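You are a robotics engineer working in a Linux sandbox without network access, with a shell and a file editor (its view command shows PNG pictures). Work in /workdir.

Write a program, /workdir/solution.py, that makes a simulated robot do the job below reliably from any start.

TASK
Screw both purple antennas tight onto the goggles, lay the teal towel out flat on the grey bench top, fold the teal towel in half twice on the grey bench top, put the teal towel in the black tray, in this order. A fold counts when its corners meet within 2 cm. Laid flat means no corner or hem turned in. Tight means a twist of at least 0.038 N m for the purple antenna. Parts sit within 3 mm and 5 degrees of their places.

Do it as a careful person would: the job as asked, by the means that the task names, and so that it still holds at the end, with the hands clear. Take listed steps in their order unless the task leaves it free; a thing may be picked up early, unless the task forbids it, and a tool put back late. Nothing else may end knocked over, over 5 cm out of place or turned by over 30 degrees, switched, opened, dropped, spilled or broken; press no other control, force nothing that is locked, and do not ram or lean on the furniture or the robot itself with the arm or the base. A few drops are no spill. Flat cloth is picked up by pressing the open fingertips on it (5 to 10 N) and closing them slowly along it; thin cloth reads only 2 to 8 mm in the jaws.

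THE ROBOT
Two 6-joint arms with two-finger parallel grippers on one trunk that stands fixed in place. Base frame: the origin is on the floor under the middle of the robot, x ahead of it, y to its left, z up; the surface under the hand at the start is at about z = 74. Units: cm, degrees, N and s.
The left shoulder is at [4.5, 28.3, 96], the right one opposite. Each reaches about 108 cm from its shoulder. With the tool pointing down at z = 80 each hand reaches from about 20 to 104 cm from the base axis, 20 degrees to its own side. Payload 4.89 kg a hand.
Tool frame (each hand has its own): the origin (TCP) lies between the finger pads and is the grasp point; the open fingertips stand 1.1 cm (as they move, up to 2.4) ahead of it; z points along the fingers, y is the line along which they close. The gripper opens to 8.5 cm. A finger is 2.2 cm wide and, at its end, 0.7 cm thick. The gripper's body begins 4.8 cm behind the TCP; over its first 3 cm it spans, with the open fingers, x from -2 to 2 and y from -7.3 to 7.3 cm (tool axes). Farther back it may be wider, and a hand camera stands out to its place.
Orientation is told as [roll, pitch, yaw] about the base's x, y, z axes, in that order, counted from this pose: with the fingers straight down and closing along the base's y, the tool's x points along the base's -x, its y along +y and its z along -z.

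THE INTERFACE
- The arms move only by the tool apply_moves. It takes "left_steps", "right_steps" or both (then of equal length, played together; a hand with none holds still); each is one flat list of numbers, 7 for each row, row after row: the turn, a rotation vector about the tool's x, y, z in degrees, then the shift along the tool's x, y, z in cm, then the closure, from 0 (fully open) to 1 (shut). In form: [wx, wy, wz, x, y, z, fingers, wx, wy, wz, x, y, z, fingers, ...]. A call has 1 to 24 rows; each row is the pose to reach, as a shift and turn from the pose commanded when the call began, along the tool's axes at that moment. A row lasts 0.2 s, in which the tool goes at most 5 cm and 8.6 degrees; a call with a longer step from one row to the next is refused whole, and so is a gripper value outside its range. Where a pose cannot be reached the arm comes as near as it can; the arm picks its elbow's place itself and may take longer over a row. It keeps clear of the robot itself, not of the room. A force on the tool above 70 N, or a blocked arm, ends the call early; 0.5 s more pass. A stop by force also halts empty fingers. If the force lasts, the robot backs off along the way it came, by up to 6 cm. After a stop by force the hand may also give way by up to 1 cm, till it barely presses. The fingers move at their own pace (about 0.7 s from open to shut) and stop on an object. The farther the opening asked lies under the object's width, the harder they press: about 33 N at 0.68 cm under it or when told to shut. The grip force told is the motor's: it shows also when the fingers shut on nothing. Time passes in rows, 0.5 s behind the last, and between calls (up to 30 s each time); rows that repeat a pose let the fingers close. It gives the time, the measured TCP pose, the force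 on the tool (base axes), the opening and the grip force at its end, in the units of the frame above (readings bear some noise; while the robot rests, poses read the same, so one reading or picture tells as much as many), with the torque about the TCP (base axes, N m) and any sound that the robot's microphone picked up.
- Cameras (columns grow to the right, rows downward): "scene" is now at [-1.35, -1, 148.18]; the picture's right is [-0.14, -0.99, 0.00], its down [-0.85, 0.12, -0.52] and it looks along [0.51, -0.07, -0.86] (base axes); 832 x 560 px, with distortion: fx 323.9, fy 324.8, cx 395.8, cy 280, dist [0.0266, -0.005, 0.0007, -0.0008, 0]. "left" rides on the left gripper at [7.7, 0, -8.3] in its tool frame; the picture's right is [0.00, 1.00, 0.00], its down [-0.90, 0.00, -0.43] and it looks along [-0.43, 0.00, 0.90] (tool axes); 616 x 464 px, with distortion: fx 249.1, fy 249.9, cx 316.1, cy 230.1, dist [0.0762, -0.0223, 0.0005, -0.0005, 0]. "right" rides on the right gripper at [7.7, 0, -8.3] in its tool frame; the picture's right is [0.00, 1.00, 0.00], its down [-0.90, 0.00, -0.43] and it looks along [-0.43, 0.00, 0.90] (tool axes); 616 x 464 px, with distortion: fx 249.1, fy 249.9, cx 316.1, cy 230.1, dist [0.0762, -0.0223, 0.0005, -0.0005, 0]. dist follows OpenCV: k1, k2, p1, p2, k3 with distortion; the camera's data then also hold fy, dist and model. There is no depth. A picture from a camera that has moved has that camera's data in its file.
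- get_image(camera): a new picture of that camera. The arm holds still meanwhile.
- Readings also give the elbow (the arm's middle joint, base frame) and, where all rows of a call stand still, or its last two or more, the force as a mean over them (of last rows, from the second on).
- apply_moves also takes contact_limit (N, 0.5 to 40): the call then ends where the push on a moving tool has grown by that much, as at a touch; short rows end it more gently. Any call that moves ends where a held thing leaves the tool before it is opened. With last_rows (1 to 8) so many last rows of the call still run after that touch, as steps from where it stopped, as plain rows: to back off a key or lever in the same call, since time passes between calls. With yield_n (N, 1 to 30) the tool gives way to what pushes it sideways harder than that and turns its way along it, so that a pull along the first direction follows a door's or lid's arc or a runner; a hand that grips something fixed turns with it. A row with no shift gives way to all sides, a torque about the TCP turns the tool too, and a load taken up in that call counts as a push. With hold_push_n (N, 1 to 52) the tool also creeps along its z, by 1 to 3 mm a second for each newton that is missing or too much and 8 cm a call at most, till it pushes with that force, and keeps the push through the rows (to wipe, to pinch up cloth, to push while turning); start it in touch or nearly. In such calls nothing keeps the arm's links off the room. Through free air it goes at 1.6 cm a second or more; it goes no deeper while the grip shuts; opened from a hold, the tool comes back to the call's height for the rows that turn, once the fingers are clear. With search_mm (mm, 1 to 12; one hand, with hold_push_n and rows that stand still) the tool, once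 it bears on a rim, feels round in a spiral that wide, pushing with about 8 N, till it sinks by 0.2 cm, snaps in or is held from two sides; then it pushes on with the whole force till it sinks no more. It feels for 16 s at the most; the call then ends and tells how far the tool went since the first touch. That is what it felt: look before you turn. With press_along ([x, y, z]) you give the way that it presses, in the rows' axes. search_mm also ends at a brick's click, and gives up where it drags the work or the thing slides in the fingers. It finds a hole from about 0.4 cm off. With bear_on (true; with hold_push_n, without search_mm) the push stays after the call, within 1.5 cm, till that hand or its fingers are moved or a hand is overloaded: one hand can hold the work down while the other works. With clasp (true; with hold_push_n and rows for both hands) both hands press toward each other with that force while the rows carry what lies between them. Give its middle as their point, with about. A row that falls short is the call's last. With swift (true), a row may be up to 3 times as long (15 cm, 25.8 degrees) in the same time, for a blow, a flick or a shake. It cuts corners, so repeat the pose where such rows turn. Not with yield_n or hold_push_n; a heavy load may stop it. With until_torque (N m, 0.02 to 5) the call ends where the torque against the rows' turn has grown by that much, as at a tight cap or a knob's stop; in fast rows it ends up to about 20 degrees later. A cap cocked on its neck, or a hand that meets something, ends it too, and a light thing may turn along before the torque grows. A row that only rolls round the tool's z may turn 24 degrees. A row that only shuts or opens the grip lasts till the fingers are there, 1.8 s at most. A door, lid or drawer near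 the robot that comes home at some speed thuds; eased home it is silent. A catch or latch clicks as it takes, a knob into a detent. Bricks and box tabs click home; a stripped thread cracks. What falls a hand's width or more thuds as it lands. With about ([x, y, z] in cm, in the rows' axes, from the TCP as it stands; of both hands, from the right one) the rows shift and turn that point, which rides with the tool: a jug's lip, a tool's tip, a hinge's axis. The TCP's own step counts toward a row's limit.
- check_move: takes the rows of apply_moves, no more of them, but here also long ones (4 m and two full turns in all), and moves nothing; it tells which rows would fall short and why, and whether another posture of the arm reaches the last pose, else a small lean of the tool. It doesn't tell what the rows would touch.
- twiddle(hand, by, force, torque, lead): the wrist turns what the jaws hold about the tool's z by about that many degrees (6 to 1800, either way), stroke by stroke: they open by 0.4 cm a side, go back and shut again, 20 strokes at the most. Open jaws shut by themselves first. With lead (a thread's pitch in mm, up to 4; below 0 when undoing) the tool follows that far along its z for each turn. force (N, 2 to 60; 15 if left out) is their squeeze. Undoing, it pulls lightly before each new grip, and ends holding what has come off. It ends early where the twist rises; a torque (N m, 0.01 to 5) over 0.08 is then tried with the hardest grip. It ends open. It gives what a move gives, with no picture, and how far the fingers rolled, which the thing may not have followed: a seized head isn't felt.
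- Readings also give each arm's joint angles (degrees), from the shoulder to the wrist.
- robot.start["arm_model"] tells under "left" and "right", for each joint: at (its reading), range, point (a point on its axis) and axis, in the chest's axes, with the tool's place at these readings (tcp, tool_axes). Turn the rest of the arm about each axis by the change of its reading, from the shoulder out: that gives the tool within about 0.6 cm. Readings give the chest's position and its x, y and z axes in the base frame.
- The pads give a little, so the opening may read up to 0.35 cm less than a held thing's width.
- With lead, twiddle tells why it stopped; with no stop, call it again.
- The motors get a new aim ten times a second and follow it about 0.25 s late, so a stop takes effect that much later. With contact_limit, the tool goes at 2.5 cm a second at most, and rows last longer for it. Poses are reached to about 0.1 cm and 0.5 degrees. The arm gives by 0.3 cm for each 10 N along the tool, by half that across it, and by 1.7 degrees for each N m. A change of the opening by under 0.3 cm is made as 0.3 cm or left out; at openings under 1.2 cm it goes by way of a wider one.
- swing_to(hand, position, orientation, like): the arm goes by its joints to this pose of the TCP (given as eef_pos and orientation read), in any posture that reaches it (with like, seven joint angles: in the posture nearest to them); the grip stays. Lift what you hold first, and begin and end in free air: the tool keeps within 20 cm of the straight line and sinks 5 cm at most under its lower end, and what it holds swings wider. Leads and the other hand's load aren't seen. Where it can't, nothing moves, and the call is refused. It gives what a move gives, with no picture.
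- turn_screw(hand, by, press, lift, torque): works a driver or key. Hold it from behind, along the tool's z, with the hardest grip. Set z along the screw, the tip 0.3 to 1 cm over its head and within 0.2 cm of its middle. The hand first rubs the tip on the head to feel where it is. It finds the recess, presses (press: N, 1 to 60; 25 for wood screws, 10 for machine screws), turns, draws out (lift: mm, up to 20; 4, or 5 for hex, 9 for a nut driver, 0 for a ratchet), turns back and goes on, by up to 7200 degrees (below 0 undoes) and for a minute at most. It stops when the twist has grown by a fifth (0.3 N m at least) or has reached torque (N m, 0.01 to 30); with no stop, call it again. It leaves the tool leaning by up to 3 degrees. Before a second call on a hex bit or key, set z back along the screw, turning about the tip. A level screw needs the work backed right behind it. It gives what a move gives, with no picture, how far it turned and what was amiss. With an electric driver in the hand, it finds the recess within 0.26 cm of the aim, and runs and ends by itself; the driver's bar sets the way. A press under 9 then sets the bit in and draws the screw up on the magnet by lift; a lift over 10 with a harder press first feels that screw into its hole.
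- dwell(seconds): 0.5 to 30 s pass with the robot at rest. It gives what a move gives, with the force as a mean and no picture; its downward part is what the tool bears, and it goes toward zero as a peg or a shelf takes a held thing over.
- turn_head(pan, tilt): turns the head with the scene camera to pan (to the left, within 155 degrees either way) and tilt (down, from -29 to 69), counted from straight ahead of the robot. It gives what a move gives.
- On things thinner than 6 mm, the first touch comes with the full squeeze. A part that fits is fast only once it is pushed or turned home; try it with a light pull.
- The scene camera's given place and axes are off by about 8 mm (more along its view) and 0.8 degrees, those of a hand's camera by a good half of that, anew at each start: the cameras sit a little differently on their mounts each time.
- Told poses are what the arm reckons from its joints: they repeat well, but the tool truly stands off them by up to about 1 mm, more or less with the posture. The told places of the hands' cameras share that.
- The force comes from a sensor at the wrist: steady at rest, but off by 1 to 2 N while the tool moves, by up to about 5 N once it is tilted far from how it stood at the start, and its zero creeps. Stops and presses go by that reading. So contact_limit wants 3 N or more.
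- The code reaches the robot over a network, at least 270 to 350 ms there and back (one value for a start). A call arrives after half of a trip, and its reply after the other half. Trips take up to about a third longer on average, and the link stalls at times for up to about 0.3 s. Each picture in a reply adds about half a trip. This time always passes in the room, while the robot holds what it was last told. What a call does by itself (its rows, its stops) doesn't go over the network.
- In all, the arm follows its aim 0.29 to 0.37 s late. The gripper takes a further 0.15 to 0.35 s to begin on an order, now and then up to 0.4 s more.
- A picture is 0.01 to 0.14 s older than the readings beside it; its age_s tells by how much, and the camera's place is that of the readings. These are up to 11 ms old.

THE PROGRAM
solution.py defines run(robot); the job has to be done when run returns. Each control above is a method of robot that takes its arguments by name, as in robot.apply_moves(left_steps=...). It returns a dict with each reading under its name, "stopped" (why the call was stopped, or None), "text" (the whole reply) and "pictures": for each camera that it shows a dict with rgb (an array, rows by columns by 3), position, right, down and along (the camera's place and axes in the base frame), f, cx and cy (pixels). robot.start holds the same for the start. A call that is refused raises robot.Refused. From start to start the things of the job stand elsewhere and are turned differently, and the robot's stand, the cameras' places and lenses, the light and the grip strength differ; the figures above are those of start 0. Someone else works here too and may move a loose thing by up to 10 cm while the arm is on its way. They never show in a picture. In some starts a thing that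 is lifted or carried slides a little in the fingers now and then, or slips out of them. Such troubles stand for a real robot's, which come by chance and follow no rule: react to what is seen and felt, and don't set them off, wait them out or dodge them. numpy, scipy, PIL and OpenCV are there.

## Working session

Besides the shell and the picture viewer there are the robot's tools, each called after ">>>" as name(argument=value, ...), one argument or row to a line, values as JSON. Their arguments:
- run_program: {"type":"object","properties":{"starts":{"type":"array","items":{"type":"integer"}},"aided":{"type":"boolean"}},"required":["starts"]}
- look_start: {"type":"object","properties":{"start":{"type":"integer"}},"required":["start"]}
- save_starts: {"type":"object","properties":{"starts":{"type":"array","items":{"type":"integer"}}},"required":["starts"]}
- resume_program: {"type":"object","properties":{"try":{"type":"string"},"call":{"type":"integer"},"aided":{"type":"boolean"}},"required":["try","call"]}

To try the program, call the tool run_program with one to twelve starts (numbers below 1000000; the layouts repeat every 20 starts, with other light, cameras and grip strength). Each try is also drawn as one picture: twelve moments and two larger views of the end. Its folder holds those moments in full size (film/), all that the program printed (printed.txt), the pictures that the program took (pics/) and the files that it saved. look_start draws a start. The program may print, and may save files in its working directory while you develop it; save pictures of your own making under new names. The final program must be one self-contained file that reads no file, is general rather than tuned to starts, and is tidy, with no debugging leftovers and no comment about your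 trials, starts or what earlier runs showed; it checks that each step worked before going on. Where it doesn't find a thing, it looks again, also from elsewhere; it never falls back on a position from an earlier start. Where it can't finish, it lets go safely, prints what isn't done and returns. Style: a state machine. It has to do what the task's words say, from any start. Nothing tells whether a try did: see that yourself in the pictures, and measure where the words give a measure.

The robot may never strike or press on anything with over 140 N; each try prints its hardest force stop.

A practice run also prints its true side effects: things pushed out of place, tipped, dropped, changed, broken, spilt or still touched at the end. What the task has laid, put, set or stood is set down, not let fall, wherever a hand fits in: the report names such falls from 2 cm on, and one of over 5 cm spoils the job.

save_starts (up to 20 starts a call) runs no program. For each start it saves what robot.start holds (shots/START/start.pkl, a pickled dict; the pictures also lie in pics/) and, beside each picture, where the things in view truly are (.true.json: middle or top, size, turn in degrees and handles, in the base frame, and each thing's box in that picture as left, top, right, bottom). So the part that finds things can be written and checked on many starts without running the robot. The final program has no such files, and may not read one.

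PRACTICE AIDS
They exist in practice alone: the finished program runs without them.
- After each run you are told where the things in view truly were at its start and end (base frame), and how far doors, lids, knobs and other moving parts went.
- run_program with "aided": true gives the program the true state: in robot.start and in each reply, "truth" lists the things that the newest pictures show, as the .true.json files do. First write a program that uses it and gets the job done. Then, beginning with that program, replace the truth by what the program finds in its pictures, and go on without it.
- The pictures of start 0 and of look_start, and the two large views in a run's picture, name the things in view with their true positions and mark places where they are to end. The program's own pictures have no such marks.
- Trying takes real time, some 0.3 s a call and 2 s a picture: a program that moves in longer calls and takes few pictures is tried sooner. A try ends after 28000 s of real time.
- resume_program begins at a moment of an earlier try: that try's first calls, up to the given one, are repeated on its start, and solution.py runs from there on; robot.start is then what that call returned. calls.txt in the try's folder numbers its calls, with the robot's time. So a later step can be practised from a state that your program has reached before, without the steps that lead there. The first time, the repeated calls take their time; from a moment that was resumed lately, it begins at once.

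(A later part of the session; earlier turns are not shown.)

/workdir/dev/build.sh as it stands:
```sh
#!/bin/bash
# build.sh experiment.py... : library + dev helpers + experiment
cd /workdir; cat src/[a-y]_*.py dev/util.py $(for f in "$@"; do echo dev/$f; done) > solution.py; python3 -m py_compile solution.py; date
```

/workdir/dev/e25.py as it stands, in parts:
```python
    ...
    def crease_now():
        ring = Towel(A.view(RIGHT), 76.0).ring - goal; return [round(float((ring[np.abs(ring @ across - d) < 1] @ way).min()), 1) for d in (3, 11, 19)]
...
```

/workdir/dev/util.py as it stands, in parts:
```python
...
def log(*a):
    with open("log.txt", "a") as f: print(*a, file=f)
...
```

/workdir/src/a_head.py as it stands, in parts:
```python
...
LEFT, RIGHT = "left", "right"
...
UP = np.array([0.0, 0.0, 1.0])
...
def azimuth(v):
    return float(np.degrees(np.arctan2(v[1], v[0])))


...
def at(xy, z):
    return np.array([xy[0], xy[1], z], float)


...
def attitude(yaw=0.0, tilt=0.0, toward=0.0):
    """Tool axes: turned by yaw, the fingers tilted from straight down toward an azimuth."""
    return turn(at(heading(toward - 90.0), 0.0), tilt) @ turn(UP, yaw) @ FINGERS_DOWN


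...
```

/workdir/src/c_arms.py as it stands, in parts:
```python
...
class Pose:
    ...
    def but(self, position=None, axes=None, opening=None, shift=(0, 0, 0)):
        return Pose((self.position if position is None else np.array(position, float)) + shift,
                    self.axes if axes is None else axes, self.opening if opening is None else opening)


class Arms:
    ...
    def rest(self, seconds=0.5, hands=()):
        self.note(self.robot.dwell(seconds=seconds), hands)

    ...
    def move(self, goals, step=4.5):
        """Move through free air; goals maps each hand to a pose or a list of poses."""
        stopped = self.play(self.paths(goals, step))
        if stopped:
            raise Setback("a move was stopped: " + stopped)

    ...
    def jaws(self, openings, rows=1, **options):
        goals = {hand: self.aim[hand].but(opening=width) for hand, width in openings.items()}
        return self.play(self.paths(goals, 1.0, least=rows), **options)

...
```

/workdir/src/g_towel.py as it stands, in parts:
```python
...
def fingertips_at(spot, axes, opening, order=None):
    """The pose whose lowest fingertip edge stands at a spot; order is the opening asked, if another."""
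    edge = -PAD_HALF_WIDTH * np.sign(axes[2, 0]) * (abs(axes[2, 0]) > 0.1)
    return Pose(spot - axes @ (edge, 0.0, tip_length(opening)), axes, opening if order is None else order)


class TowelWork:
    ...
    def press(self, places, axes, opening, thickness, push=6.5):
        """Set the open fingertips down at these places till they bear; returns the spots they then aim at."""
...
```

```bash
cd /workdir; cat src/d_cloth.py dev/util.py
```

```text
# ---------------------------------------------------------------- seeing the towel

class Corner:
    """A tip of the towel's outline, with the way into the cloth."""

    def __init__(self, tip, inward, angle=90.0):
        self.tip, self.inward, self.angle = np.array(tip, float), unit(inward), angle


class Towel:
    """What one picture shows of the towel as it lies at a height."""

    SPACING = 0.1

    def __init__(self, view, z):
        self.view, self.z = view, z
        paint = cv2.morphologyEx(view.paint("teal").astype(np.uint8), cv2.MORPH_CLOSE, np.ones((3, 3), np.uint8))
        paint = cv2.GaussianBlur(cv2.morphologyEx(paint, cv2.MORPH_OPEN, np.ones((3, 3), np.uint8)) * 255, (0, 0), 0.9)
        fine = cv2.resize(paint, None, fx=3, fy=3, interpolation=cv2.INTER_LINEAR) > 175
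        contours = cv2.findContours(fine.astype(np.uint8), cv2.RETR_EXTERNAL, cv2.CHAIN_APPROX_NONE)[0]
        contours = [c for c in contours if cv2.contourArea(c) > 2000]
        if not contours:
            raise Setback("the towel is not in view")
        pixels = (max(contours, key=cv2.contourArea)[:, 0] - 1.0) / 3
        self.whole = bool(np.all(pixels > 2) and np.all(pixels < np.array(paint.shape[::-1]) - 3))
        ring = view.on_plane(pixels, z)
        self.area = cv2.contourArea(ring.astype(np.float32), oriented=True)
        if self.area < 0:
            ring, self.area = ring[::-1], -self.area
        ring = ndimage.gaussian_filter1d(ring, 2.0, axis=0, mode="wrap")
        arc = np.concatenate([[0], np.cumsum(np.minimum(np.linalg.norm(np.diff(ring, axis=0), axis=1), 2.0))])
        even = np.arange(0, arc[-1], self.SPACING)
        self.ring = np.column_stack([np.interp(even, arc, ring[:, 0]), np.interp(even, arc, ring[:, 1])])
        self.middle = (self.ring.min(axis=0) + self.ring.max(axis=0)) / 2

    def distance(self, points):
        """How far points lie from the outline."""
        return spatial.cKDTree(self.ring).query(points)[0]

    def corners(self, chord=4.0):
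        """The outline's outward corners."""
        count = int(chord / self.SPACING)
        ahead, behind = np.roll(self.ring, -count, axis=0) - self.ring, np.roll(self.ring, count, axis=0) - self.ring
        first = np.degrees(np.arctan2(ahead[:, 1], ahead[:, 0]))
        angle = (np.degrees(np.arctan2(behind[:, 1], behind[:, 0])) - first) % 360
        sharpest = angle == ndimage.minimum_filter1d(angle, 2 * count + 1, mode="wrap")
        return [Corner(self.ring[k], heading(first[k] + angle[k] / 2), angle[k])
                for k in np.flatnonzero(sharpest & (angle < 135))]

    def corner_near(self, expected, within=3.0):
        """The tip that points the same way as an expected corner and lies near it."""
        offsets = self.ring - expected.tip
        near = offsets[np.linalg.norm(offsets, axis=1) < within + 3.0]
        if len(near) > 20:
            across = heading(azimuth(expected.inward) + 90)
            depth = near @ expected.inward
            cap = near[depth < depth.min() + 1.2] @ across
            tip = expected.tip + depth.min() * expected.inward + (cap.min() + cap.max()) / 2 * across
            if norm(tip - expected.tip) < within and np.ptp(cap) < 7.0:
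                return Corner(tip, expected.inward, expected.angle)
        raise Setback("a corner of the towel is not where it was")

    def frame(self):
        """The corners, anticlockwise, of the four straight sides that fit the outline best."""
        box = cv2.boxPoints(cv2.minAreaRect(self.ring.astype(np.float32))).astype(float)
        if cv2.contourArea(box.astype(np.float32), oriented=True) < 0:
            box = box[::-1]
        lines = []
        for start, end in zip(box, np.roll(box, -1, axis=0)):
            along, inward = unit(end - start), heading(azimuth(end - start) + 90)
            run, depth = (self.ring - start) @ along / norm(end - start), (self.ring - start) @ inward
            side = (run > 0.15) & (run < 0.85) & (depth < 4.0)
            slope, gap = np.polyfit(run[side], depth[side], 1) if side.sum() > 20 else (0.0, 0.0)
            lines.append((start + gap * inward, end - start + slope * inward))
        return np.array([p + u * np.linalg.solve(np.column_stack([u, -v]), q - p)[0]
                         for (p, u), (q, v) in zip(lines[-1:] + lines[:-1], lines)])

    def misfit(self, frame):
        """How far the outline strays from a frame at the worst, corners included."""
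        border = frame.astype(np.float32)
        stray = max(abs(cv2.pointPolygonTest(border, tuple(map(float, p)), True)) for p in self.ring[::5])
        return max(stray, self.distance(frame).max() - 0.3)

    def shade(self, places):
        """How much darker the cloth is at these places than around them."""
        brightness = np.log(self.view.light)
        points = np.concatenate([places, np.full(places.shape[:-1] + (1,), self.z)], axis=-1)
        return sample(ndimage.gaussian_filter(brightness, 4.0) - brightness, self.view.project(points))

    def hem_shows(self, start, end):
        """The share of a line along which a hem shows, as the outline or as a shadow on cloth below."""
        line = start + np.linspace(0.1, 0.9, 40)[:, None] * (end - start)
        strip = line[:, None] + np.linspace(-2.8, 2.8, 29)[:, None] * heading(azimuth(end - start) + 90)
        inside = self.distance(strip) > 0.8
        return float(np.mean(((self.shade(strip) * inside).max(axis=1) > 0.03) | (self.distance(line) < 1.6)))

    def creased(self, frame, margin=2.2):
        """The area within a frame, away from its sides, that the shadows of hems and creases cover."""
        first, second = frame[1] - frame[0], frame[3] - frame[0]
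        a, b = np.meshgrid(*(np.arange(margin, norm(side) - margin, 0.25) / norm(side) for side in (first, second)))
        places = frame[0] + a[..., None] * first + b[..., None] * second
        places += (a * b)[..., None] * (frame[2] - frame[1] - second)
        return float(np.sum(self.shade(places) > 0.04)) * 0.25 ** 2

    def lies_as(self, short, long, slack):
        """Whether the outline is that of a smooth rectangle of this size."""
        frame = self.frame()
        sides = np.sort(sides_of(frame))
        return bool(np.all(np.abs(sides - (short, short, long, long)) < 2 * slack) and self.misfit(frame) < slack)

    def lies_flat(self):
        return (self.lies_as(TOWEL_SHORT, TOWEL_LONG, 1.4) and self.area > 0.95 * TOWEL_SHORT * TOWEL_LONG
                and self.creased(self.frame()) < 2.0)

    def soundest_hem(self):
        """Of a nearly open towel, the corners of the long side that is least cut short."""
        frame = self.frame()
        corners = [corner_of(frame, k) for k in range(4)]
        for corner in corners:
            corner.tip = self.ring[np.argmin(self.ring @ corner.inward)]
        gaps = np.maximum(self.distance(frame), 1.3)
        k = min(range(4), key=lambda k: max(gaps[k], gaps[(k + 1) % 4])
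                + 0.5 * abs(norm(corners[k].tip - corners[(k + 1) % 4].tip) - TOWEL_LONG))
        return corners[k], corners[(k + 1) % 4]

    def long_hems(self):
        """Pairs of corners that a long hem joins, the cloth to the left of the way from first to second."""
        corners, hems = self.corners(), []
        for first, second in itertools.permutations(corners, 2):
            way = azimuth(second.tip - first.tip)
            leans = wrap(azimuth(first.inward) - way), wrap(way + 180 - azimuth(second.inward))
            fits = abs(norm(second.tip - first.tip) - TOWEL_LONG) < 3.5 and all(-5 < lean < 75 for lean in leans)
            if fits and any(c.angle > 75 and abs(lean - c.angle / 2) < 14 for c, lean in zip((first, second), leans)):
                hems.append((self.hem_shows(first.tip, second.tip), first, second))
        return sorted(hems, key=lambda hem: -hem[0])


def sides_of(frame):
    return np.linalg.norm(np.roll(frame, -1, axis=0) - frame, axis=1)


def corner_of(frame, k):
    return Corner(frame[k % 4], unit(frame[(k + 1) % 4] - frame[k % 4]) + unit(frame[(k - 1) % 4] - frame[k % 4]))


def right_end(frame, length):
    """The index of the frame's corner that begins its right-hand end, an end between sides of this length."""
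    ends = [k for k in range(4) if abs(sides_of(frame)[k - 1] - length) < 3.5]
    return min(ends, key=lambda k: frame[k, 1] + frame[(k + 1) % 4, 1])

# ---- dev helpers
import pickle, os
def things(r, name):
    return [o for o in r.get("truth", []) if o["name"] == name]
def log(*a):
    with open("log.txt", "a") as f: print(*a, file=f)
def brief(A, h):
    r = A.reading
    return "t %.1f %s %s F %s w %.2f gf %.1f %s" % (r["t"], r[h + "_eef_pos"], r[h + "_orientation"], r[h + "_ft_force"], r[h + "_gripper_width"], r[h + "_grasp_force"], (r["stopped"] or "")[:150])
def tw(A):
    t = things(A.reading, "teal towel")
    return (t[0]["own_corners"], t[0]["lies_open"], t[0]["top_z"]) if t else None
def calib(A, h):
    A.note(A.robot.dwell(seconds=0.5)); p = A.measured(h)
    A.mount[h], q = fit_mount(A.view(h), p.position, p.axes, A.width(h)); log("mount", h, A.mount[h].round(2), q)
class TrueSite:
    def __init__(self, s0):
        b = things(s0, "grey bench top")[0]["top"]; self.z = 74.0; pts = []
        for o in things(s0, "video goggles") + things(s0, "antenna holder"):
            u = heading(o["yaw"]); v = heading(o["yaw"] + 90)
            pts += [np.array(o["centre"][:2]) + o["size"][0] / 2 * np.cos(a) * u + o["size"][1] / 2 * np.sin(a) * v for a in np.linspace(0, 6.28, 40)]
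        self.obstacles = np.array(pts); self.front = b[0] - 34.2; self.back = b[0] + 34.2; self.near = max(b[0] - 34.2 + 3.5, 37.0); self.right = self.obstacles[:, 1].max() + 10
        self.tray = np.array([b[0] - 16, b[1] - 67.8]); self.tray_heading = 0.0
        self.parking = {LEFT: (42, 50), RIGHT: (45, min(-28, self.right - 35))}
    def clearance(self, p):
        return np.linalg.norm(self.obstacles - p, axis=1).min()
def corners_now(A): return np.array(tw(A)[0])
class Rep:
    def __init__(s, A, origin, way, across):
        c = corners_now(A); s.A, s.o, s.w, s.a = A, origin, way, across
        u = (c[:, :2] - origin) @ way; i = np.argsort(-u); lo = sorted(i[:2], key=lambda k: c[k, 2]); hi = sorted(i[2:], key=lambda k: -c[k, 2])
        s.order = [lo[0], lo[1], hi[0], hi[1]]
    def __call__(s, name):
        c = corners_now(s.A); log(name, " ".join("%s(%.1f %.1f %.1f)" % (n, (c[i, :2] - s.o) @ s.w, (c[i, :2] - s.o) @ s.a, c[i, 2] - 74) for n, i in zip("CDBA", s.order)), "max %.1f" % spatial.distance.pdist(c[:, :2]).max(), tw(s.A)[1:], "F %.1f" % norm(s.A.force(LEFT)))
class Rep2:
    def __init__(s, A, layers):
        c = corners_now(A); s.A = A; i = np.argsort(-c[:, 1]); key = (lambda k: c[k, 0]) if layers == 1 else (lambda k: c[k, 2])
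        s.order = sorted(i[:2], key=key) + sorted(i[2:], key=key); s.names = ("Ln", "Lf", "Rn", "Rf") if layers == 1 else "CDAB"
        if layers == 2 and hasattr(A, "low"): s.order = sorted(i[:2], key=lambda k: k not in A.low) + sorted(i[2:], key=lambda k: k not in A.low)
    def __call__(s, name, origin=None):
        c = corners_now(s.A); o = c[:, :2].mean(axis=0) if origin is None else origin
        if name == "HANG" and s.names != "CDAB": s.A.low = list(np.argsort(c[:, 0])[:2])
        log(name, " ".join("%s(%.1f %.1f %.1f)" % (n, *(c[i, :2] - o), c[i, 2] - 74) for n, i in zip(s.names, s.order)), "m%.1f" % spatial.distance.pdist(c[:, :2]).max(), tw(s.A)[1:])
LAYOUTS = [[31.5, -10.3], [41.7, -35.2], [49.7, -9.7], [45.1, -24.2], [49.9, -23.1], [35.6, -13.6], [35.1, -13.2], [40.3, -16.4], [43.9, -14.4], [41.3, -12.8], [47.6, -18.3], [46.4, -28.5], [30.9, -9.5], [43.9, -18.8], [49.6, -26.7], [31.9, -14.1], [39.0, -25.7], [35.4, -25.6], [53.7, -29.3], [55.5, -4.1]]
def layout(s0): return int(np.argmin(np.linalg.norm(np.array(LAYOUTS) - things(s0, 'video goggles')[0]['centre'][:2], axis=1)))
```

```bash
cd /workdir; cat src/g_towel.py
```

```text
# ---------------------------------------------------------------- handling the towel

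def fingertips_at(spot, axes, opening, order=None):
    """The pose whose lowest fingertip edge stands at a spot; order is the opening asked, if another."""
    edge = -PAD_HALF_WIDTH * np.sign(axes[2, 0]) * (abs(axes[2, 0]) > 0.1)
    return Pose(spot - axes @ (edge, 0.0, tip_length(opening)), axes, opening if order is None else order)


class TowelWork:
    """Pinches, hangs, lays, folds and stows the towel in the free lane of the bench."""

    FOLD_X = 52.0   # Nearer than this, a leaning hand's arm meets the trunk.

    def __init__(self, arms, site):
        self.arms, self.site = arms, site
        self.span, self.yaws = 0.0, {}

    def height(self, clearance):
        """The TCP's height at which shut fingertips stand this far over the bench."""
        return self.site.z + TIP_SHUT + clearance

    def shut_at(self, hand, place, clearance, yaw):
        return self.arms.upright(hand, at(place, self.height(clearance)), yaw, 0.0)

    def park(self, hand):
        return {hand: Pose(at(self.site.parking[hand], self.site.z + 30), attitude(), JAW_MAX)}

    def look(self, place, height=38.0, hand=LEFT):
        """See the whole towel from above."""
        for _ in range(3):
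            above = self.arms.upright(hand, at(place - (3.0, 0.0), self.site.z + height), 0.0, JAW_MAX)
            self.arms.move({hand: above, **self.park(RIGHT if hand == LEFT else LEFT)})
            towel = Towel(self.arms.view(hand), self.site.z + CLOTH)
            if towel.whole and norm(towel.middle - place) < 12.0:
                break
            place = towel.middle
        log("LOOK", towel.middle.round(1), tw(self.arms))  # dev
        return towel

    def holds(self, hand):
        return self.arms.aim[hand].opening < 0.1 < self.arms.width(hand)

    def confirm(self, hands):
        if not all(self.holds(hand) for hand in hands):
            raise Setback("the towel is not in the fingers")

    # Pinching.

    def press(self, places, axes, opening, thickness, push=6.5):
        """Set the open fingertips down at these places till they bear; returns the spots they then aim at."""
        arms = self.arms
        spots = {hand: at(place, self.site.z + thickness) for hand, place in places.items()}

        def descend(rise):
            rows = arms.paths({hand: fingertips_at(spots[hand] + rise * UP, axes[hand], opening) for hand in spots}, 3.0)
            if arms.play({hand: poses + poses[-1:] * 2 for hand, poses in rows.items()}):
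                raise Setback("the fingers met something on their way down")
            return {hand: arms.force(hand)[2] for hand in spots}

        arms.move({hand: fingertips_at(spots[hand] + 9.0 * UP, axes[hand], opening) for hand in spots})
        free = descend(4.0)
        for _ in range(8):
            lacking = {hand: push - force + free[hand] for hand, force in descend(0.0).items()}
            log("  press", ["%.2f %.1f" % (spots[h][2] - 74, push - lacking[h]) for h in spots])  # dev
            if all(-3.5 < lack < 1.8 for lack in lacking.values()):
                return spots
            for hand, lack in lacking.items():
                spots[hand] = spots[hand] - np.clip(0.05 * lack, -1.0, 0.4) * UP
        raise Setback("the fingers found no footing")

    def gather(self, spots, axes, opening):
        """Shut the pressed fingers slowly, drawing back as they lengthen, and lift what they have gathered."""
        arms = self.arms
        for _ in range(4):
            widths = [*np.arange(max(map(arms.width, spots)) - 0.45, 1.2, -0.45), *[0.0] * 5]
            rolls = [0.1 * (-1) ** k for k in range(len(widths) - 1)] + [0.0]
            if not arms.play({hand: [fingertips_at(spot, axes[hand] @ turn(UP, roll), before, width)
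                                     for before, width, roll in zip([opening] + widths, widths, rolls)]
                              for hand, spot in spots.items()}):
                break
        for _ in range(3):
            if not arms.play({hand: [arms.aim[hand].but(shift=rise * UP, opening=0.0) for rise in (1.0, 2.5)]
                              for hand in spots}):
                break
        arms.note(arms.reading, list(spots))

    def pinch(self, corners, yaws, layers, bite, leans=None):
        """Look at each corner from close by and pinch it up; a hand that misses tries again."""
        arms, corners, leans = self.arms, dict(corners), leans or {}
        bites = bite if isinstance(bite, dict) else dict.fromkeys(corners, bite)
        opening = min(2 * max(bites.values()) + 3.8, JAW_MAX)
        for attempt in range(3):
            hands = [hand for hand in corners if not self.holds(hand)]
            if not hands:
                break
            if attempt:
                self.release(hands)
            arms.move({hand: arms.upright(hand, at(corners[hand].tip + corners[hand].inward, self.site.z + 13),
                                          yaws[hand], opening) for hand in hands})
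            places, axes = {}, {}
            for hand in hands:
                corner = Towel(arms.view(hand), self.site.z + min(layers, 3) * CLOTH).corner_near(corners[hand], 4.0)
                depth = bites[hand] + 0.3 * (corner.angle < 75) + 0.2 * (hand in leans) + 0.5 * attempt
                corners[hand], places[hand] = corner, corner.tip + depth * corner.inward
                axes[hand] = (attitude(yaws[hand], leans[hand], yaws[hand]) if hand in leans
                              else arms.upright(hand, at(places[hand], self.site.z + 11), yaws[hand], opening).axes)
            self.gather(self.press(places, axes, opening, 0.0, 6.5 if layers == 1 else 4.0), axes, opening)
            for h in hands: c = corners[h]; d = min(np.array(tw(arms)[0]) - arms.aim[h].position, key=norm); log("PQ", h, attempt, layers, bite, "ang %.0f w %.2f along %.1f lat %.1f z %.1f" % (c.angle, arms.width(h), d[:2] @ c.inward, np.cross(c.inward, d[:2]), d[2]), "t", arms.reading["t"])  # dev
        self.confirm(corners)
        return corners

    def release(self, hands):
        self.arms.jaws(dict.fromkeys(hands, 4.5), rows=3)
        self.arms.move({hand: self.arms.aim[hand].but(shift=12 * UP) for hand in hands})

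    # Carrying with both hands.

    def link_hands(self):
        """From now on both hands keep their span and turn with the line between them."""
        _, line, self.span = self.line()
        self.yaws = {hand: self.arms.yaw(hand) - line for hand in HANDS}

    def line(self):
        """The middle between the hands, the azimuth from the right to the left one, and their span."""
        left, right = (self.arms.aim[hand].position for hand in HANDS)
        return (left + right) / 2, azimuth(left - right), norm((left - right)[:2])

    def tauten(self, length, stride=0.5):
        """Part the hands until the hem between them is just straight."""
        arms, pulls = self.arms, []
        middle, line, span = self.line()
        for self.span in np.arange(min(span, length - 0.5) - 0.2, length + 0.3, stride):
            self.carry([(middle[:2], middle[2] - self.height(0.0), line)])
            pulls.append((arms.force(RIGHT) - arms.force(LEFT))[:2] @ heading(line) / 2)
            if pulls[-1] > min(pulls) + 1.0:
                self.span -= 0.4
                break
        log("TAUT", "%.1f -> %.1f" % (span, self.span), np.round(pulls, 1), [arms.width(h) for h in HANDS])  # dev

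    def carry(self, stations, step=3.5):
        """Lead the linked hands through stations: their middle (x, y), their clearance, their line's azimuth."""
        middle, line, _ = self.line()
        last, goals = np.append(middle, line), {hand: [] for hand in HANDS}
        for place, clearance, line in stations:
            station = np.array([*place, self.height(clearance), last[3] + wrap(line - last[3])])
            for q in np.linspace(last, station, 2 + int(abs(station[3] - last[3]) / 15))[1:]:
                for hand in HANDS:
                    position = q[:3] + at(SIDE[hand] * self.span / 2 * heading(q[3]), 0.0)
                    goals[hand].append(self.arms.upright(hand, position, q[3] + self.yaws[hand], 0.0))
            last = station
        self.arms.move(goals, step)
        self.confirm(HANDS)

    def take_edge(self, corners, later_middle):
        """Pinch two corners that will hang side by side, the right hand's on the right."""
        turning = wrap(90.0 - azimuth(corners[LEFT].tip - corners[RIGHT].tip))
        half = norm(corners[LEFT].tip - corners[RIGHT].tip) / 2
        yaws = {}
        for hand, corner in corners.items():
            later = later_middle + (0.0, SIDE[hand] * half)
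            yaws[hand] = azimuth(corner.inward)
            if abs(self.arms.wrist_turn(hand, later, yaws[hand] + turning)) > 110:
                yaws[hand] = self.arms.easier_yaw(hand, corner.tip, yaws[hand], later, turning)
        self.pinch(corners, yaws, 1, 0.6)
        self.link_hands()

    # Spreading.

    def free_corner(self, towel):
        """The most corner-like tip of a heap that the left hand can take without touching anything else."""
        def merit(corner):
            return min(self.site.clearance(corner.tip), 12.0) - abs(corner.angle - 85.0) / 15.0

        corners = [corner for corner in towel.corners()
                   if self.arms.reaches(LEFT, at(corner.tip, self.height(3.0))) and self.site.clearance(corner.tip) > 5.0]
        if not corners:
            raise Setback("no corner of the towel can be reached")
        return max(corners, key=merit)

    def draw_out(self, corner, layers, bite):
        """Hang the towel from a corner and lay it along the lane; returns its far end and how far off that is."""
        arms, site = self.arms, self.site
        start, lane = np.array([site.near + 2.0, site.right - 3.0]), 68.0
        way = heading(lane)
        turning = wrap(lane + 180.0 - azimuth(corner.inward))
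        yaw = arms.easier_yaw(LEFT, corner.tip, azimuth(corner.inward), start + 30 * way, turning)
        corner = self.pinch({LEFT: corner}, {LEFT: yaw}, layers, bite)[LEFT]
        arms.move({LEFT: [self.shut_at(LEFT, corner.tip + (0.0, 4.0), 24.0, yaw),
                          self.shut_at(LEFT, start + 6 * way, 50.0, yaw + turning),
                          self.shut_at(LEFT, start, 56.0, yaw + turning)]})
        self.confirm([LEFT])
        arms.move({LEFT: [self.shut_at(LEFT, start + run * way, clearance, yaw + turning)
                          for run, clearance in ((16.0, 49.0), (32.0, 37.0), (62.0, 7.0), (68.0, 2.0))]}, step=4.0)
        self.confirm([LEFT])
        arms.move({RIGHT: arms.upright(RIGHT, at(start + 18 * way, site.z + 24.0), lane, JAW_MAX)})
        towel, held = Towel(arms.view(RIGHT), site.z + CLOTH), arms.aim[LEFT].position[:2]
        tail = max(towel.corners(), key=lambda c: norm(c.tip - held), default=None)
        if tail is None:
            raise Setback("the towel's far end is not in view")
        log("TAIL", tail.tip.round(1), "%.0f %.0f len %.1f" % (tail.angle, azimuth(tail.inward), norm(tail.tip - held)), tw(arms))  # dev
        return tail, norm(tail.tip - held)

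    def lay_diagonal(self, tail):
        """With one corner in the left hand, take the opposite one and lay the towel out between them."""
        arms, site = self.arms, self.site
        self.pinch({RIGHT: tail}, {RIGHT: azimuth(tail.inward)}, 1, 0.8)
        self.link_hands()
        end = np.array([site.near + 1.0, site.right])
        line = next((line for line in range(90, 55, -5)
                     if arms.reaches(RIGHT, at(end + (TOWEL_SHORT + 1) * heading(line - 56), self.height(2.0)))), 60)
        middle, back = end + 25 * heading(line), heading(line - 90)
        self.carry([(middle + 16 * back, 27.0, line), (middle + 32 * back, 25.0, line)], step=4.5)
        self.tauten(np.hypot(TOWEL_LONG, TOWEL_SHORT) - 1.5, 1.2)
        self.carry([(middle + run * back, clearance, line) for run, clearance in ((25, 19), (6, 4), (0, 0.7))])
        self.release(HANDS)

    def open_heap(self, towel):
        """Work from any tip of a heap to two opposite corners, and lay the towel out between those."""
        corner = self.free_corner(towel)
        for attempt in range(3):
            if attempt:
                self.release([LEFT])
                self.arms.move(self.park(RIGHT))
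            corner, length = self.draw_out(corner, *((1, 0.8) if attempt else (2, 1.5)))
            if length > (45.0 if attempt else 48.0):
                break
        self.lay_diagonal(corner)

    def lay_flat(self, first, second):
        """Hang the towel from the corners of a long hem and draw it onto the bench."""
        site = self.site
        outward = first.tip[1] < second.tip[1]
        corners = {RIGHT: first, LEFT: second} if outward else {LEFT: first, RIGHT: second}
        way = np.array([1.0 if outward else -1.0, 0.0])
        end = np.array([site.near, site.right]) + (TOWEL_SHORT if outward else 1.0, TOWEL_LONG / 2)
        start = end - (TOWEL_SHORT + 9) * way
        self.take_edge(corners, start)
        middle, line, _ = self.line()
        self.carry([(middle[:2], 12.0, line), (start + 8 * way, TOWEL_SHORT + 6, 90), (start, TOWEL_SHORT + 2, 90)], 4.5)
        self.tauten(TOWEL_LONG)
        self.carry([(start + 12 * way, TOWEL_SHORT - 4, 90), (end - 5 * way, 4.0, 90), (end, 0.5, 90)], step=3.0)
        self.release(HANDS)

    def smooth(self, first, second):
        """Set the fingertips down inside the two corners of a long hem and draw the hem straight."""
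        corners = dict(zip((RIGHT, LEFT), sorted((first, second), key=lambda corner: corner.tip[1])))
        hem = corners[LEFT].tip - corners[RIGHT].tip
        stroke = at(unit(hem), 0.0) * (max(TOWEL_LONG - norm(hem), 0.0) / 2 + 0.6)
        axes = dict.fromkeys(HANDS, attitude(azimuth(hem) - 90.0))
        spots = self.press({hand: c.tip + 3.2 * c.inward for hand, c in corners.items()}, axes, 1.5, CLOTH, 4.0)
        self.arms.move({hand: [fingertips_at(spots[hand] + SIDE[hand] * stroke + rise * UP, axes[hand], 1.5)
                               for rise in (0.0, 1.0)] for hand in HANDS}, step=0.4)
        self.arms.move({hand: self.arms.aim[hand].but(shift=10 * UP) for hand in HANDS})

    # Folding.

    def fold(self, frame, length, layers):
        """Pinch up the line that halves the sides of this length, let both halves hang and draw them onto the bench."""
        arms, site = self.arms, self.site
        k = right_end(frame, length)
        near, far = (frame[k] + frame[k - 1]) / 2, (frame[(k + 1) % 4] + frame[(k + 2) % 4]) / 2
        across = azimuth(far - near)
        bites = (1.8, 1.8) if layers == 1 else P["bites"]
        near, far = near + bites[0] * heading(across), far - bites[1] * heading(across)
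        reachable = [lean for lean in range(0, 5 if layers == 1 else 45, 5)
                     if arms.reaches(RIGHT, at(far, site.z + 13.0), attitude(0.0, lean, across))]
        if reachable or layers > 1:
            places = {LEFT: near, RIGHT: far}
            axes = {LEFT: attitude(across), RIGHT: attitude(across + 180.0, min(reachable, default=45), across)}
        else:
            places, axes = {LEFT: far, RIGHT: near}, dict.fromkeys(HANDS, attitude(across))
        upper = heading(across + (90.0 if places[LEFT] is near else -90.0))
        places = {hand: place + P["shift"][layers - 1] * upper for hand, place in places.items()}
        self.rep = rep = Rep2(arms, layers); rep("START", (near + far) / 2); log("  swap", not reachable, reachable[:1], (far - near).round(1))  # dev
        self.gather(self.press(places, axes, JAW_MAX, (2 * layers - 1) * CLOTH), axes, JAW_MAX)
        log("  widths", [arms.width(h) for h in HANDS])  # dev
        self.confirm(HANDS)
        self.link_hands()
        middle, line, _ = self.line()
        hanging = length / 2 - 3.0
        end, ahead = np.array([self.FOLD_X, max(site.right + TOWEL_SHORT / 2, 12.0)]), np.array([1.0, 0.0])
        self.carry([(middle[:2], hanging + 4.0, line), (end + 12 * ahead, hanging + 5.0, 90)])
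        rep("HANG")  # dev
        lean = P["lean"][layers - 1]
        axes = {hand: attitude(arms.yaw(hand), lean, 0.0) for hand in HANDS}
        for stations in ([(26.0, hanging + 2.5)], P["path"][layers - 1]):
            arms.move({hand: [Pose(at(end + (run, SIDE[hand] * self.span / 2), site.z + rise) - TIP_SHUT * axes[hand][:, 2],
                                   axes[hand], 0.0) for run, rise in stations] for hand in HANDS}, step=2.5)
            self.confirm(HANDS)
        rep("LAID")  # dev
        arms.jaws(dict.fromkeys(HANDS, 3.0), rows=3)
        arms.move({hand: [arms.aim[hand].but(shift=-4.5 * axes[hand][:, 2]), self.shut_at(hand, arms.aim[hand].position, 14.0, arms.yaw(hand)).but(opening=3.0)]
                   for hand in HANDS}, step=2.5)
        rep("FOLD%d" % layers)  # dev
        return end + length / 4 * ahead

    # Stowing.

    def stow(self, frame):
        """Pinch a ridge through all layers beside the four corners, carry the towel by it and draw it into the tray."""
        arms, site = self.arms, self.site
        k = int(np.argmax(frame @ (1.0, -1.0)))
        short_side, long_side = sorted((frame[(k + 1) % 4] - frame[k], frame[k - 1] - frame[k]), key=norm)
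        grip = frame[k] + 2.0 * unit(long_side) + (1.8 + JAW_MAX / 2) * unit(short_side)
        turning, length = wrap(site.tray_heading + 180.0 - azimuth(long_side)), norm(long_side)
        end = site.tray + turn(UP, turning)[:2, :2] @ (grip - frame.mean(axis=0))
        trail = heading(site.tray_heading + 180.0)
        start = end + (length - 6.0) * trail
        yaw = arms.easier_yaw(RIGHT, grip, azimuth(long_side), end, turning)
        arms.move(self.park(LEFT))
        axes = {RIGHT: attitude(yaw)}
        self.gather(self.press({RIGHT: grip}, axes, JAW_MAX, 5 * CLOTH), axes, JAW_MAX)
        log("  width", arms.width(RIGHT)); self.rep("SGRIP")  # dev
        self.confirm([RIGHT])
        arms.move({RIGHT: [self.shut_at(RIGHT, grip + 0.3 * long_side, 0.6 * length, yaw),
                           self.shut_at(RIGHT, grip + 0.5 * long_side, length + 12, yaw),
                           self.shut_at(RIGHT, start, length + 12, yaw + turning),
                           self.shut_at(RIGHT, start, length + 1, yaw + turning)]}, step=3.5)
        self.confirm([RIGHT])
        arms.move({RIGHT: [self.shut_at(RIGHT, place, clearance, yaw + turning) for place, clearance
                           in ((start - 6 * trail, length - 7), *[(end + a * trail, b) for a, b in P["stow"]])]}, step=2.5)
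        self.rep("STOWED")  # dev
        widths = [*np.arange(1.3, JAW_MAX, 0.6), JAW_MAX, JAW_MAX]
        arms.play({RIGHT: [fingertips_at(at(end, site.z + P["sink"]), attitude(yaw + turning), before, width)
                           for before, width in zip([0.0, 0.0] + widths, widths)]})
        arms.move({RIGHT: arms.aim[RIGHT].but(shift=14 * UP)})
        self.rep("FREE")  # dev
```

```bash
cd /workdir; cat dev/e25.py
```

```text
def recover(A, W):
    hs = [h for h in HANDS if W.holds(h)]
    if hs: A.play(A.paths({h: A.upright(h, at(A.aim[h].position, 79), A.yaw(h), 0) for h in hs}, 3))
    A.jaws(dict.fromkeys(HANDS, 5)); A.play(A.paths({h: A.aim[h].but(at(A.aim[h].position, max(95, A.aim[h].position[2]))) for h in HANDS}, 4))
def tips_of(t):
    f = t.frame(); cs = [corner_of(f, k) for k in range(4)]
    for c in cs: c.tip = t.corner_near(c, 5.0).tip
    return cs

def drape(W, t):
    A, site = W.arms, W.site; frame = t.frame(); k = right_end(frame, TOWEL_LONG); ahead = np.array([1.0, 0.0])
    start = np.array([max(site.front - 2.0, 37.0), max(site.right - 3.0, 3.0) + TOWEL_SHORT / 2])
    W.rep = rep = Rep2(A, 1)
    W.take_edge({LEFT: corner_of(frame, k), RIGHT: corner_of(frame, k + 1)}, start)
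    middle, line, _ = W.line()
    W.carry([(middle[:2] + 3 * heading(line - 90), 14.0, line), (start + 6 * ahead, TOWEL_LONG + 4, 90), (start, TOWEL_LONG + 2, 90)], step=4.5)
    W.tauten(TOWEL_SHORT)
    W.carry([(start + run * ahead, clearance, 90) for run, clearance in ((6, TOWEL_LONG - 6), (28, 23), (42, 17), (24, 12), (19, 9))])
    tips = {h: Towel(A.view(h), site.z + CLOTH).corner_near(Corner(start + (9.0, SIDE[h] * TOWEL_SHORT / 2), (1.0, -SIDE[h])), 9.0).tip for h in HANDS}
    log("  under", (tips[LEFT] - start).round(1), (tips[RIGHT] - start).round(1), "span %.1f" % W.span)
    line = azimuth(tips[LEFT] - tips[RIGHT]); back = heading(line - 90)
    end = tips[LEFT] + (P["s"] - W.span / 2) * heading(line) - 0.1 * back
    W.carry([(end + 4 * back, 5.0, line), (end + 1.2 * back, 2.1, line), (end, 0.6, line)], step=1.5)
    W.release(HANDS); rep("FOLD1", tips[LEFT])
    return (tips[LEFT] + tips[RIGHT]) / 2 + 11 * back, tips
def flip(W, t, tips):
    A, site = W.arms, W.site; frame = t.frame(); k = right_end(frame, TOWEL_SHORT)
    goal = tips[LEFT]; way = unit(frame[k - 1] - frame[k] + frame[(k + 2) % 4] - frame[(k + 1) % 4]); across = heading(azimuth(way) - 90.0)
    corners = {LEFT: corner_of(frame, k), RIGHT: corner_of(frame, k + 1)}; yaws = {h: azimuth(c.inward) for h, c in corners.items()}
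    W.rep = rep = Rep(A, goal, way, across); rep("START")
    c = W.pinch(corners, yaws, 2, {LEFT: 1.6, RIGHT: 1.0}, leans={LEFT: P["pre"]} if P["pre"] else None)[LEFT]; rep("GRIP")
    held, crease, inward = A.aim[LEFT], A.aim[RIGHT].position[:2], unit(across - way); half = norm(goal - c.tip) / 2; middle = (goal + c.tip) / 2
    roll = Rotation.from_matrix(attitude(azimuth(-inward), 55.0, azimuth(inward)) @ held.axes.T).as_rotvec()
    def loose(angle, radius):
        share = min(1.0, angle / 125.0); axes = Rotation.from_rotvec(share * roll).as_matrix() @ held.axes; u = heading(180 - angle)
        return Pose(at(middle + radius * u[0] * way + (1.2 + 1.5 * share) * across, site.z + 1.5 + radius * u[1]) - axes @ (0, 0, TIP_SHUT - 0.4), axes, 0.0)
    def creased(run, clearance): return W.shut_at(RIGHT, crease + run * way - 0.6 * min(1, run / 14) * across, clearance, yaws[RIGHT])
    r = P["r"]
    A.move({LEFT: [loose(a, q) for a, q in ((20, 13.0), (45, 12.2), (70, r - 0.2), (95, r - 0.6), (120, r - 0.6), (145, r - 0.6))],
            RIGHT: [creased(*st) for st in ((2, 5.5), (6, 10), (11, 12), (15.5, 12), (19.5, 10.3), (22, 7.3))]}, step=2.5)
    W.confirm(HANDS); rep("MID")
    A.move({LEFT: loose(152, r - 0.5), RIGHT: creased(22.4, 4.0)}, step=2.0); W.release([RIGHT])
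    A.move({LEFT: loose(167, r)}, step=1.5); W.confirm([LEFT]); rep("SET")
    A.move({RIGHT: A.upright(RIGHT, at(middle + 6 * across - 7 * way, 74 + 17), azimuth(way) - 180, 4.5) if 0 else A.upright(RIGHT, at(middle + 12 * across - 3 * way, 74 + 20), azimuth(across), 4.5)})
    def crease_now():
        ring = Towel(A.view(RIGHT), 76.0).ring - goal; return [round(float((ring[np.abs(ring @ across - d) < 1] @ way).min()), 1) for d in (3, 11, 19)]
    log("  crease", crease_now())
    A.jaws({LEFT: 7.0}, rows=4); rep("OPEN")
    A.move({LEFT: [A.aim[LEFT].but(shift=at(-3 * inward, rise)) for rise in (3.0, 12.0)]}); A.rest(1.0); rep("FOLD2"); log("  crease", crease_now())
    return middle + 7 * way + 11 * across, goal
def lean_in(A, h, position, yaw, opening):
    r = norm(position[:2] - A.root[h][:2]); least = np.interp(position[2], (80, 100), (33, 24))
    if r >= least: return A.upright(h, position, yaw, opening)
    return Pose(position, attitude(yaw, np.degrees(np.arcsin((least - r) / HAND_LENGTH)), azimuth(A.root[h] - position)), opening)
def stow_four(W, t, near, depth):
    A, site = W.arms, W.site; frame = t.frame(); k = int(np.argmin(np.linalg.norm(frame - near, axis=1)))
    s, l = sorted((frame[(k + 1) % 4] - frame[k], frame[k - 1] - frame[k]), key=norm); inward = unit(unit(s) + unit(l))
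    tip = t.corner_near(Corner(frame[k], inward), 6.0).tip
    A.move(W.park(LEFT)); turning = wrap(site.tray_heading + 180.0 - azimuth(l)); diagonal = 2 * (frame.mean(axis=0) - tip) - depth * inward
    end = site.tray + turn(UP, turning)[:2, :2] @ (tip + depth * inward - frame.mean(axis=0))
    length = norm(diagonal); trail = heading(azimuth(diagonal) + turning); start = end + (length + P["drag"]) * trail
    yaw = min((azimuth(inward), azimuth(inward) + 180), key=lambda y: max(abs(A.wrist_turn(RIGHT, p, y + d)) for p, d in ((tip, 0), (start, turning), (end, turning))))
    c = W.pinch({RIGHT: Corner(tip, inward)}, {RIGHT: yaw}, 4, {RIGHT: depth})[RIGHT]; grip = c.tip + depth * inward; W.rep("SGRIP")
    at_ = lambda place, clearance, y: lean_in(A, RIGHT, at(place, W.height(clearance)), y, 0.0)
    A.move({RIGHT: [at_(grip + 0.3 * diagonal, 0.6 * length, yaw), at_(grip + 0.5 * diagonal, length + 13, yaw), at_(start - 4 * trail, length + 13, yaw + turning), at_(start, length + 3, yaw + turning)]}, step=3.5)
    W.confirm([RIGHT])
    A.move({RIGHT: [at_(place, clearance, yaw + turning) for place, clearance in ((start - 6 * trail, length - 5), (end + 4 * trail, 7), (end, 0.7))]}, step=2.5)
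    W.rep.o = end - depth * heading(azimuth(inward) + turning); W.rep.w, W.rep.a = heading(azimuth(W.rep.w) + turning), heading(azimuth(W.rep.a) + turning)
    W.rep("STOWED"); A.jaws({RIGHT: 2 * depth + 2.0}, rows=4); A.move({RIGHT: A.aim[RIGHT].but(shift=14 * UP)}); A.rest(1.0); W.rep("FREE")
def run(robot):
    global P
    A = Arms(robot); s0 = robot.start
    VAR = [3, 10, 11, 13, 15, 16, 17, 9, 1, 0, 7, 6].index(layout(s0))
    P = dict(r=(10.8, 11.5, 12.2)[VAR % 3], pre=(0, 20)[VAR // 3 % 2], s=(0.3, 1.0)[VAR // 6], drag=(-3, 1)[VAR % 2])
    site = TrueSite(s0); W = TowelWork(A, site); log("variant", VAR, P, site.near, site.right)
    calib(A, LEFT); calib(A, RIGHT)
    place = np.array(things(s0, "teal towel")[0]["centre"][:2]); stage = 0; lays = 0; fails = 0; by_hem = False; smoothed = False
    for it in range(16):
        try:
            if A.reading["t"] > 300 and stage == 0: print("slow"); return
            t = W.look(place); f = t.frame(); place = np.array([site.near + 15, site.right + 22])
            log("STATE", stage, "t %.0f" % A.reading["t"], "sides", sides_of(f).round(1), "misfit %.1f creased %.1f area %.0f" % (t.misfit(f), t.creased(f), t.area), [round(h[0], 2) for h in t.long_hems()])
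            if stage == 1:
                place, near = flip(W, t, tips); stage = 2; continue
            if stage == 2:
                stow_four(W, t, near, 2.3); t = W.look(site.tray + (6, 0), 28, RIGHT); f = t.frame(); log("END", sides_of(f).round(1), (f - site.tray).round(1).tolist(), A.reading["t"]); print("done", VAR); return
            if t.lies_flat() or (lays >= 2 and t.area > 1200):
                place, tips = drape(W, t); stage = 1; continue
            if t.area > 1100: W.lay_flat(*t.soundest_hem()); lays += 1; by_hem = False; continue
            hems = [h for h in t.long_hems() if h[0] > 0.6]
            if hems and not by_hem:
                best = max(hems, key=lambda h: h[0] - 0.01 * (abs(h[1].angle - 90) + abs(h[2].angle - 90)))
                W.lay_flat(best[1], best[2]); lays += 1; by_hem = True; continue
            by_hem = False; W.open_heap(t)
        except Setback as e:
            log("SETBACK", e, brief(A, LEFT), brief(A, RIGHT)); A.view("scene"); fails += 1
            if fails > 1 or stage: print("setback", stage, str(e)[:40]); return
            recover(A, W)
```

```bash
cd /workdir; python3 - <<'EOF'
s=open('dev/e25.py').read()
s=s.replace('start = np.array([max(site.front - 2.0, 37.0),','start = np.array([max(site.front - 2.0, 40.0),')
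s=s.replace('attitude(azimuth(-inward), 55.0, azimuth(inward))','attitude(azimuth(-inward), 50.0, azimuth(inward))')
s=s.replace('(1.2 + 1.5 * share) * across','(1.2 + P["inset"] * share) * across')
s=s.replace('crease + run * way - 0.6 * min(1, run / 14) * across','crease + run * way + P["slack"] * min(1, run / 14) * across')
s=s.replace(', leans={LEFT: P["pre"]} if P["pre"] else None','')
old=s[s.index('    A.move({LEFT: [A.aim[LEFT].but(shift=at(-3 * inward'):s.index('    return middle + 7 * way + 11 * across, goal')]
new='''    A.move({LEFT: [A.aim[LEFT].but(shift=2.5 * UP), A.aim[LEFT].but(shift=11 * UP, axes=attitude(azimuth(-inward), 10.0, azimuth(inward)))]}); A.rest(1.0); rep("FOLD2"); log("  crease", crease_now())
    if P["pat"]:
        axes = {LEFT: attitude(azimuth(-inward))}
        A.jaws({LEFT: 1.5}, rows=2)
        spot = W.press({LEFT: goal + (2.0 if P["pat"] == 1 else 5.0) * inward}, axes, 1.5, 2.0, 3.0)[LEFT]; rep("PRESSED")
        if P["pat"] == 2: A.move({LEFT: [fingertips_at(spot + at(-run * inward, rise), axes[LEFT], 1.5) for run, rise in ((1.0, 0.3), (3.5, 0.6))]}, step=0.6)
        A.move({LEFT: A.aim[LEFT].but(shift=10 * UP)}); A.rest(1.0); rep("PAT")
'''
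s=s.replace(old,new)
s=s.replace('P = dict(r=(10.8, 11.5, 12.2)[VAR % 3], pre=(0, 20)[VAR // 3 % 2], s=(0.3, 1.0)[VAR // 6], drag=(-3, 1)[VAR % 2])',
 'P = dict(r=11.2, pat=VAR % 3, inset=(2.4, 3.2)[VAR // 3 % 2], slack=(0.0, 0.6)[VAR // 6], s=0.5, drag=(-3, 1)[VAR % 2])')
open('dev/e26.py','w').write(s)
EOF
dev/build.sh e26.py; diff dev/e25.py dev/e26.py
```

```text
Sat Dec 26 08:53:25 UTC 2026
12c12
<     start = np.array([max(site.front - 2.0, 37.0), max(site.right - 3.0, 3.0) + TOWEL_SHORT / 2])
---
>     start = np.array([max(site.front - 2.0, 40.0), max(site.right - 3.0, 3.0) + TOWEL_SHORT / 2])
31c31
<     c = W.pinch(corners, yaws, 2, {LEFT: 1.6, RIGHT: 1.0}, leans={LEFT: P["pre"]} if P["pre"] else None)[LEFT]; rep("GRIP")
---
>     c = W.pinch(corners, yaws, 2, {LEFT: 1.6, RIGHT: 1.0})[LEFT]; rep("GRIP")
33c33
<     roll = Rotation.from_matrix(attitude(azimuth(-inward), 55.0, azimuth(inward)) @ held.axes.T).as_rotvec()
---
>     roll = Rotation.from_matrix(attitude(azimuth(-inward), 50.0, azimuth(inward)) @ held.axes.T).as_rotvec()
36,37c36,37
<         return Pose(at(middle + radius * u[0] * way + (1.2 + 1.5 * share) * across, site.z + 1.5 + radius * u[1]) - axes @ (0, 0, TIP_SHUT - 0.4), axes, 0.0)
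<     def creased(run, clearance): return W.shut_at(RIGHT, crease + run * way - 0.6 * min(1, run / 14) * across, clearance, yaws[RIGHT])
---
>         return Pose(at(middle + radius * u[0] * way + (1.2 + P["inset"] * share) * across, site.z + 1.5 + radius * u[1]) - axes @ (0, 0, TIP_SHUT - 0.4), axes, 0.0)
>     def creased(run, clearance): return W.shut_at(RIGHT, crease + run * way + P["slack"] * min(1, run / 14) * across, clearance, yaws[RIGHT])
49c49,55
<     A.move({LEFT: [A.aim[LEFT].but(shift=at(-3 * inward, rise)) for rise in (3.0, 12.0)]}); A.rest(1.0); rep("FOLD2"); log("  crease", crease_now())
---
>     A.move({LEFT: [A.aim[LEFT].but(shift=2.5 * UP), A.aim[LEFT].but(shift=11 * UP, axes=attitude(azimuth(-inward), 10.0, azimuth(inward)))]}); A.rest(1.0); rep("FOLD2"); log("  crease", crease_now())
>     if P["pat"]:
>         axes = {LEFT: attitude(azimuth(-inward))}
>         A.jaws({LEFT: 1.5}, rows=2)
>         spot = W.press({LEFT: goal + (2.0 if P["pat"] == 1 else 5.0) * inward}, axes, 1.5, 2.0, 3.0)[LEFT]; rep("PRESSED")
>         if P["pat"] == 2: A.move({LEFT: [fingertips_at(spot + at(-run * inward, rise), axes[LEFT], 1.5) for run, rise in ((1.0, 0.3), (3.5, 0.6))]}, step=0.6)
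>         A.move({LEFT: A.aim[LEFT].but(shift=10 * UP)}); A.rest(1.0); rep("PAT")
74c80
<     P = dict(r=(10.8, 11.5, 12.2)[VAR % 3], pre=(0, 20)[VAR // 3 % 2], s=(0.3, 1.0)[VAR // 6], drag=(-3, 1)[VAR % 2])
---
>     P = dict(r=11.2, pat=VAR % 3, inset=(2.4, 3.2)[VAR // 3 % 2], slack=(0.0, 0.6)[VAR // 6], s=0.5, drag=(-3, 1)[VAR % 2])
```

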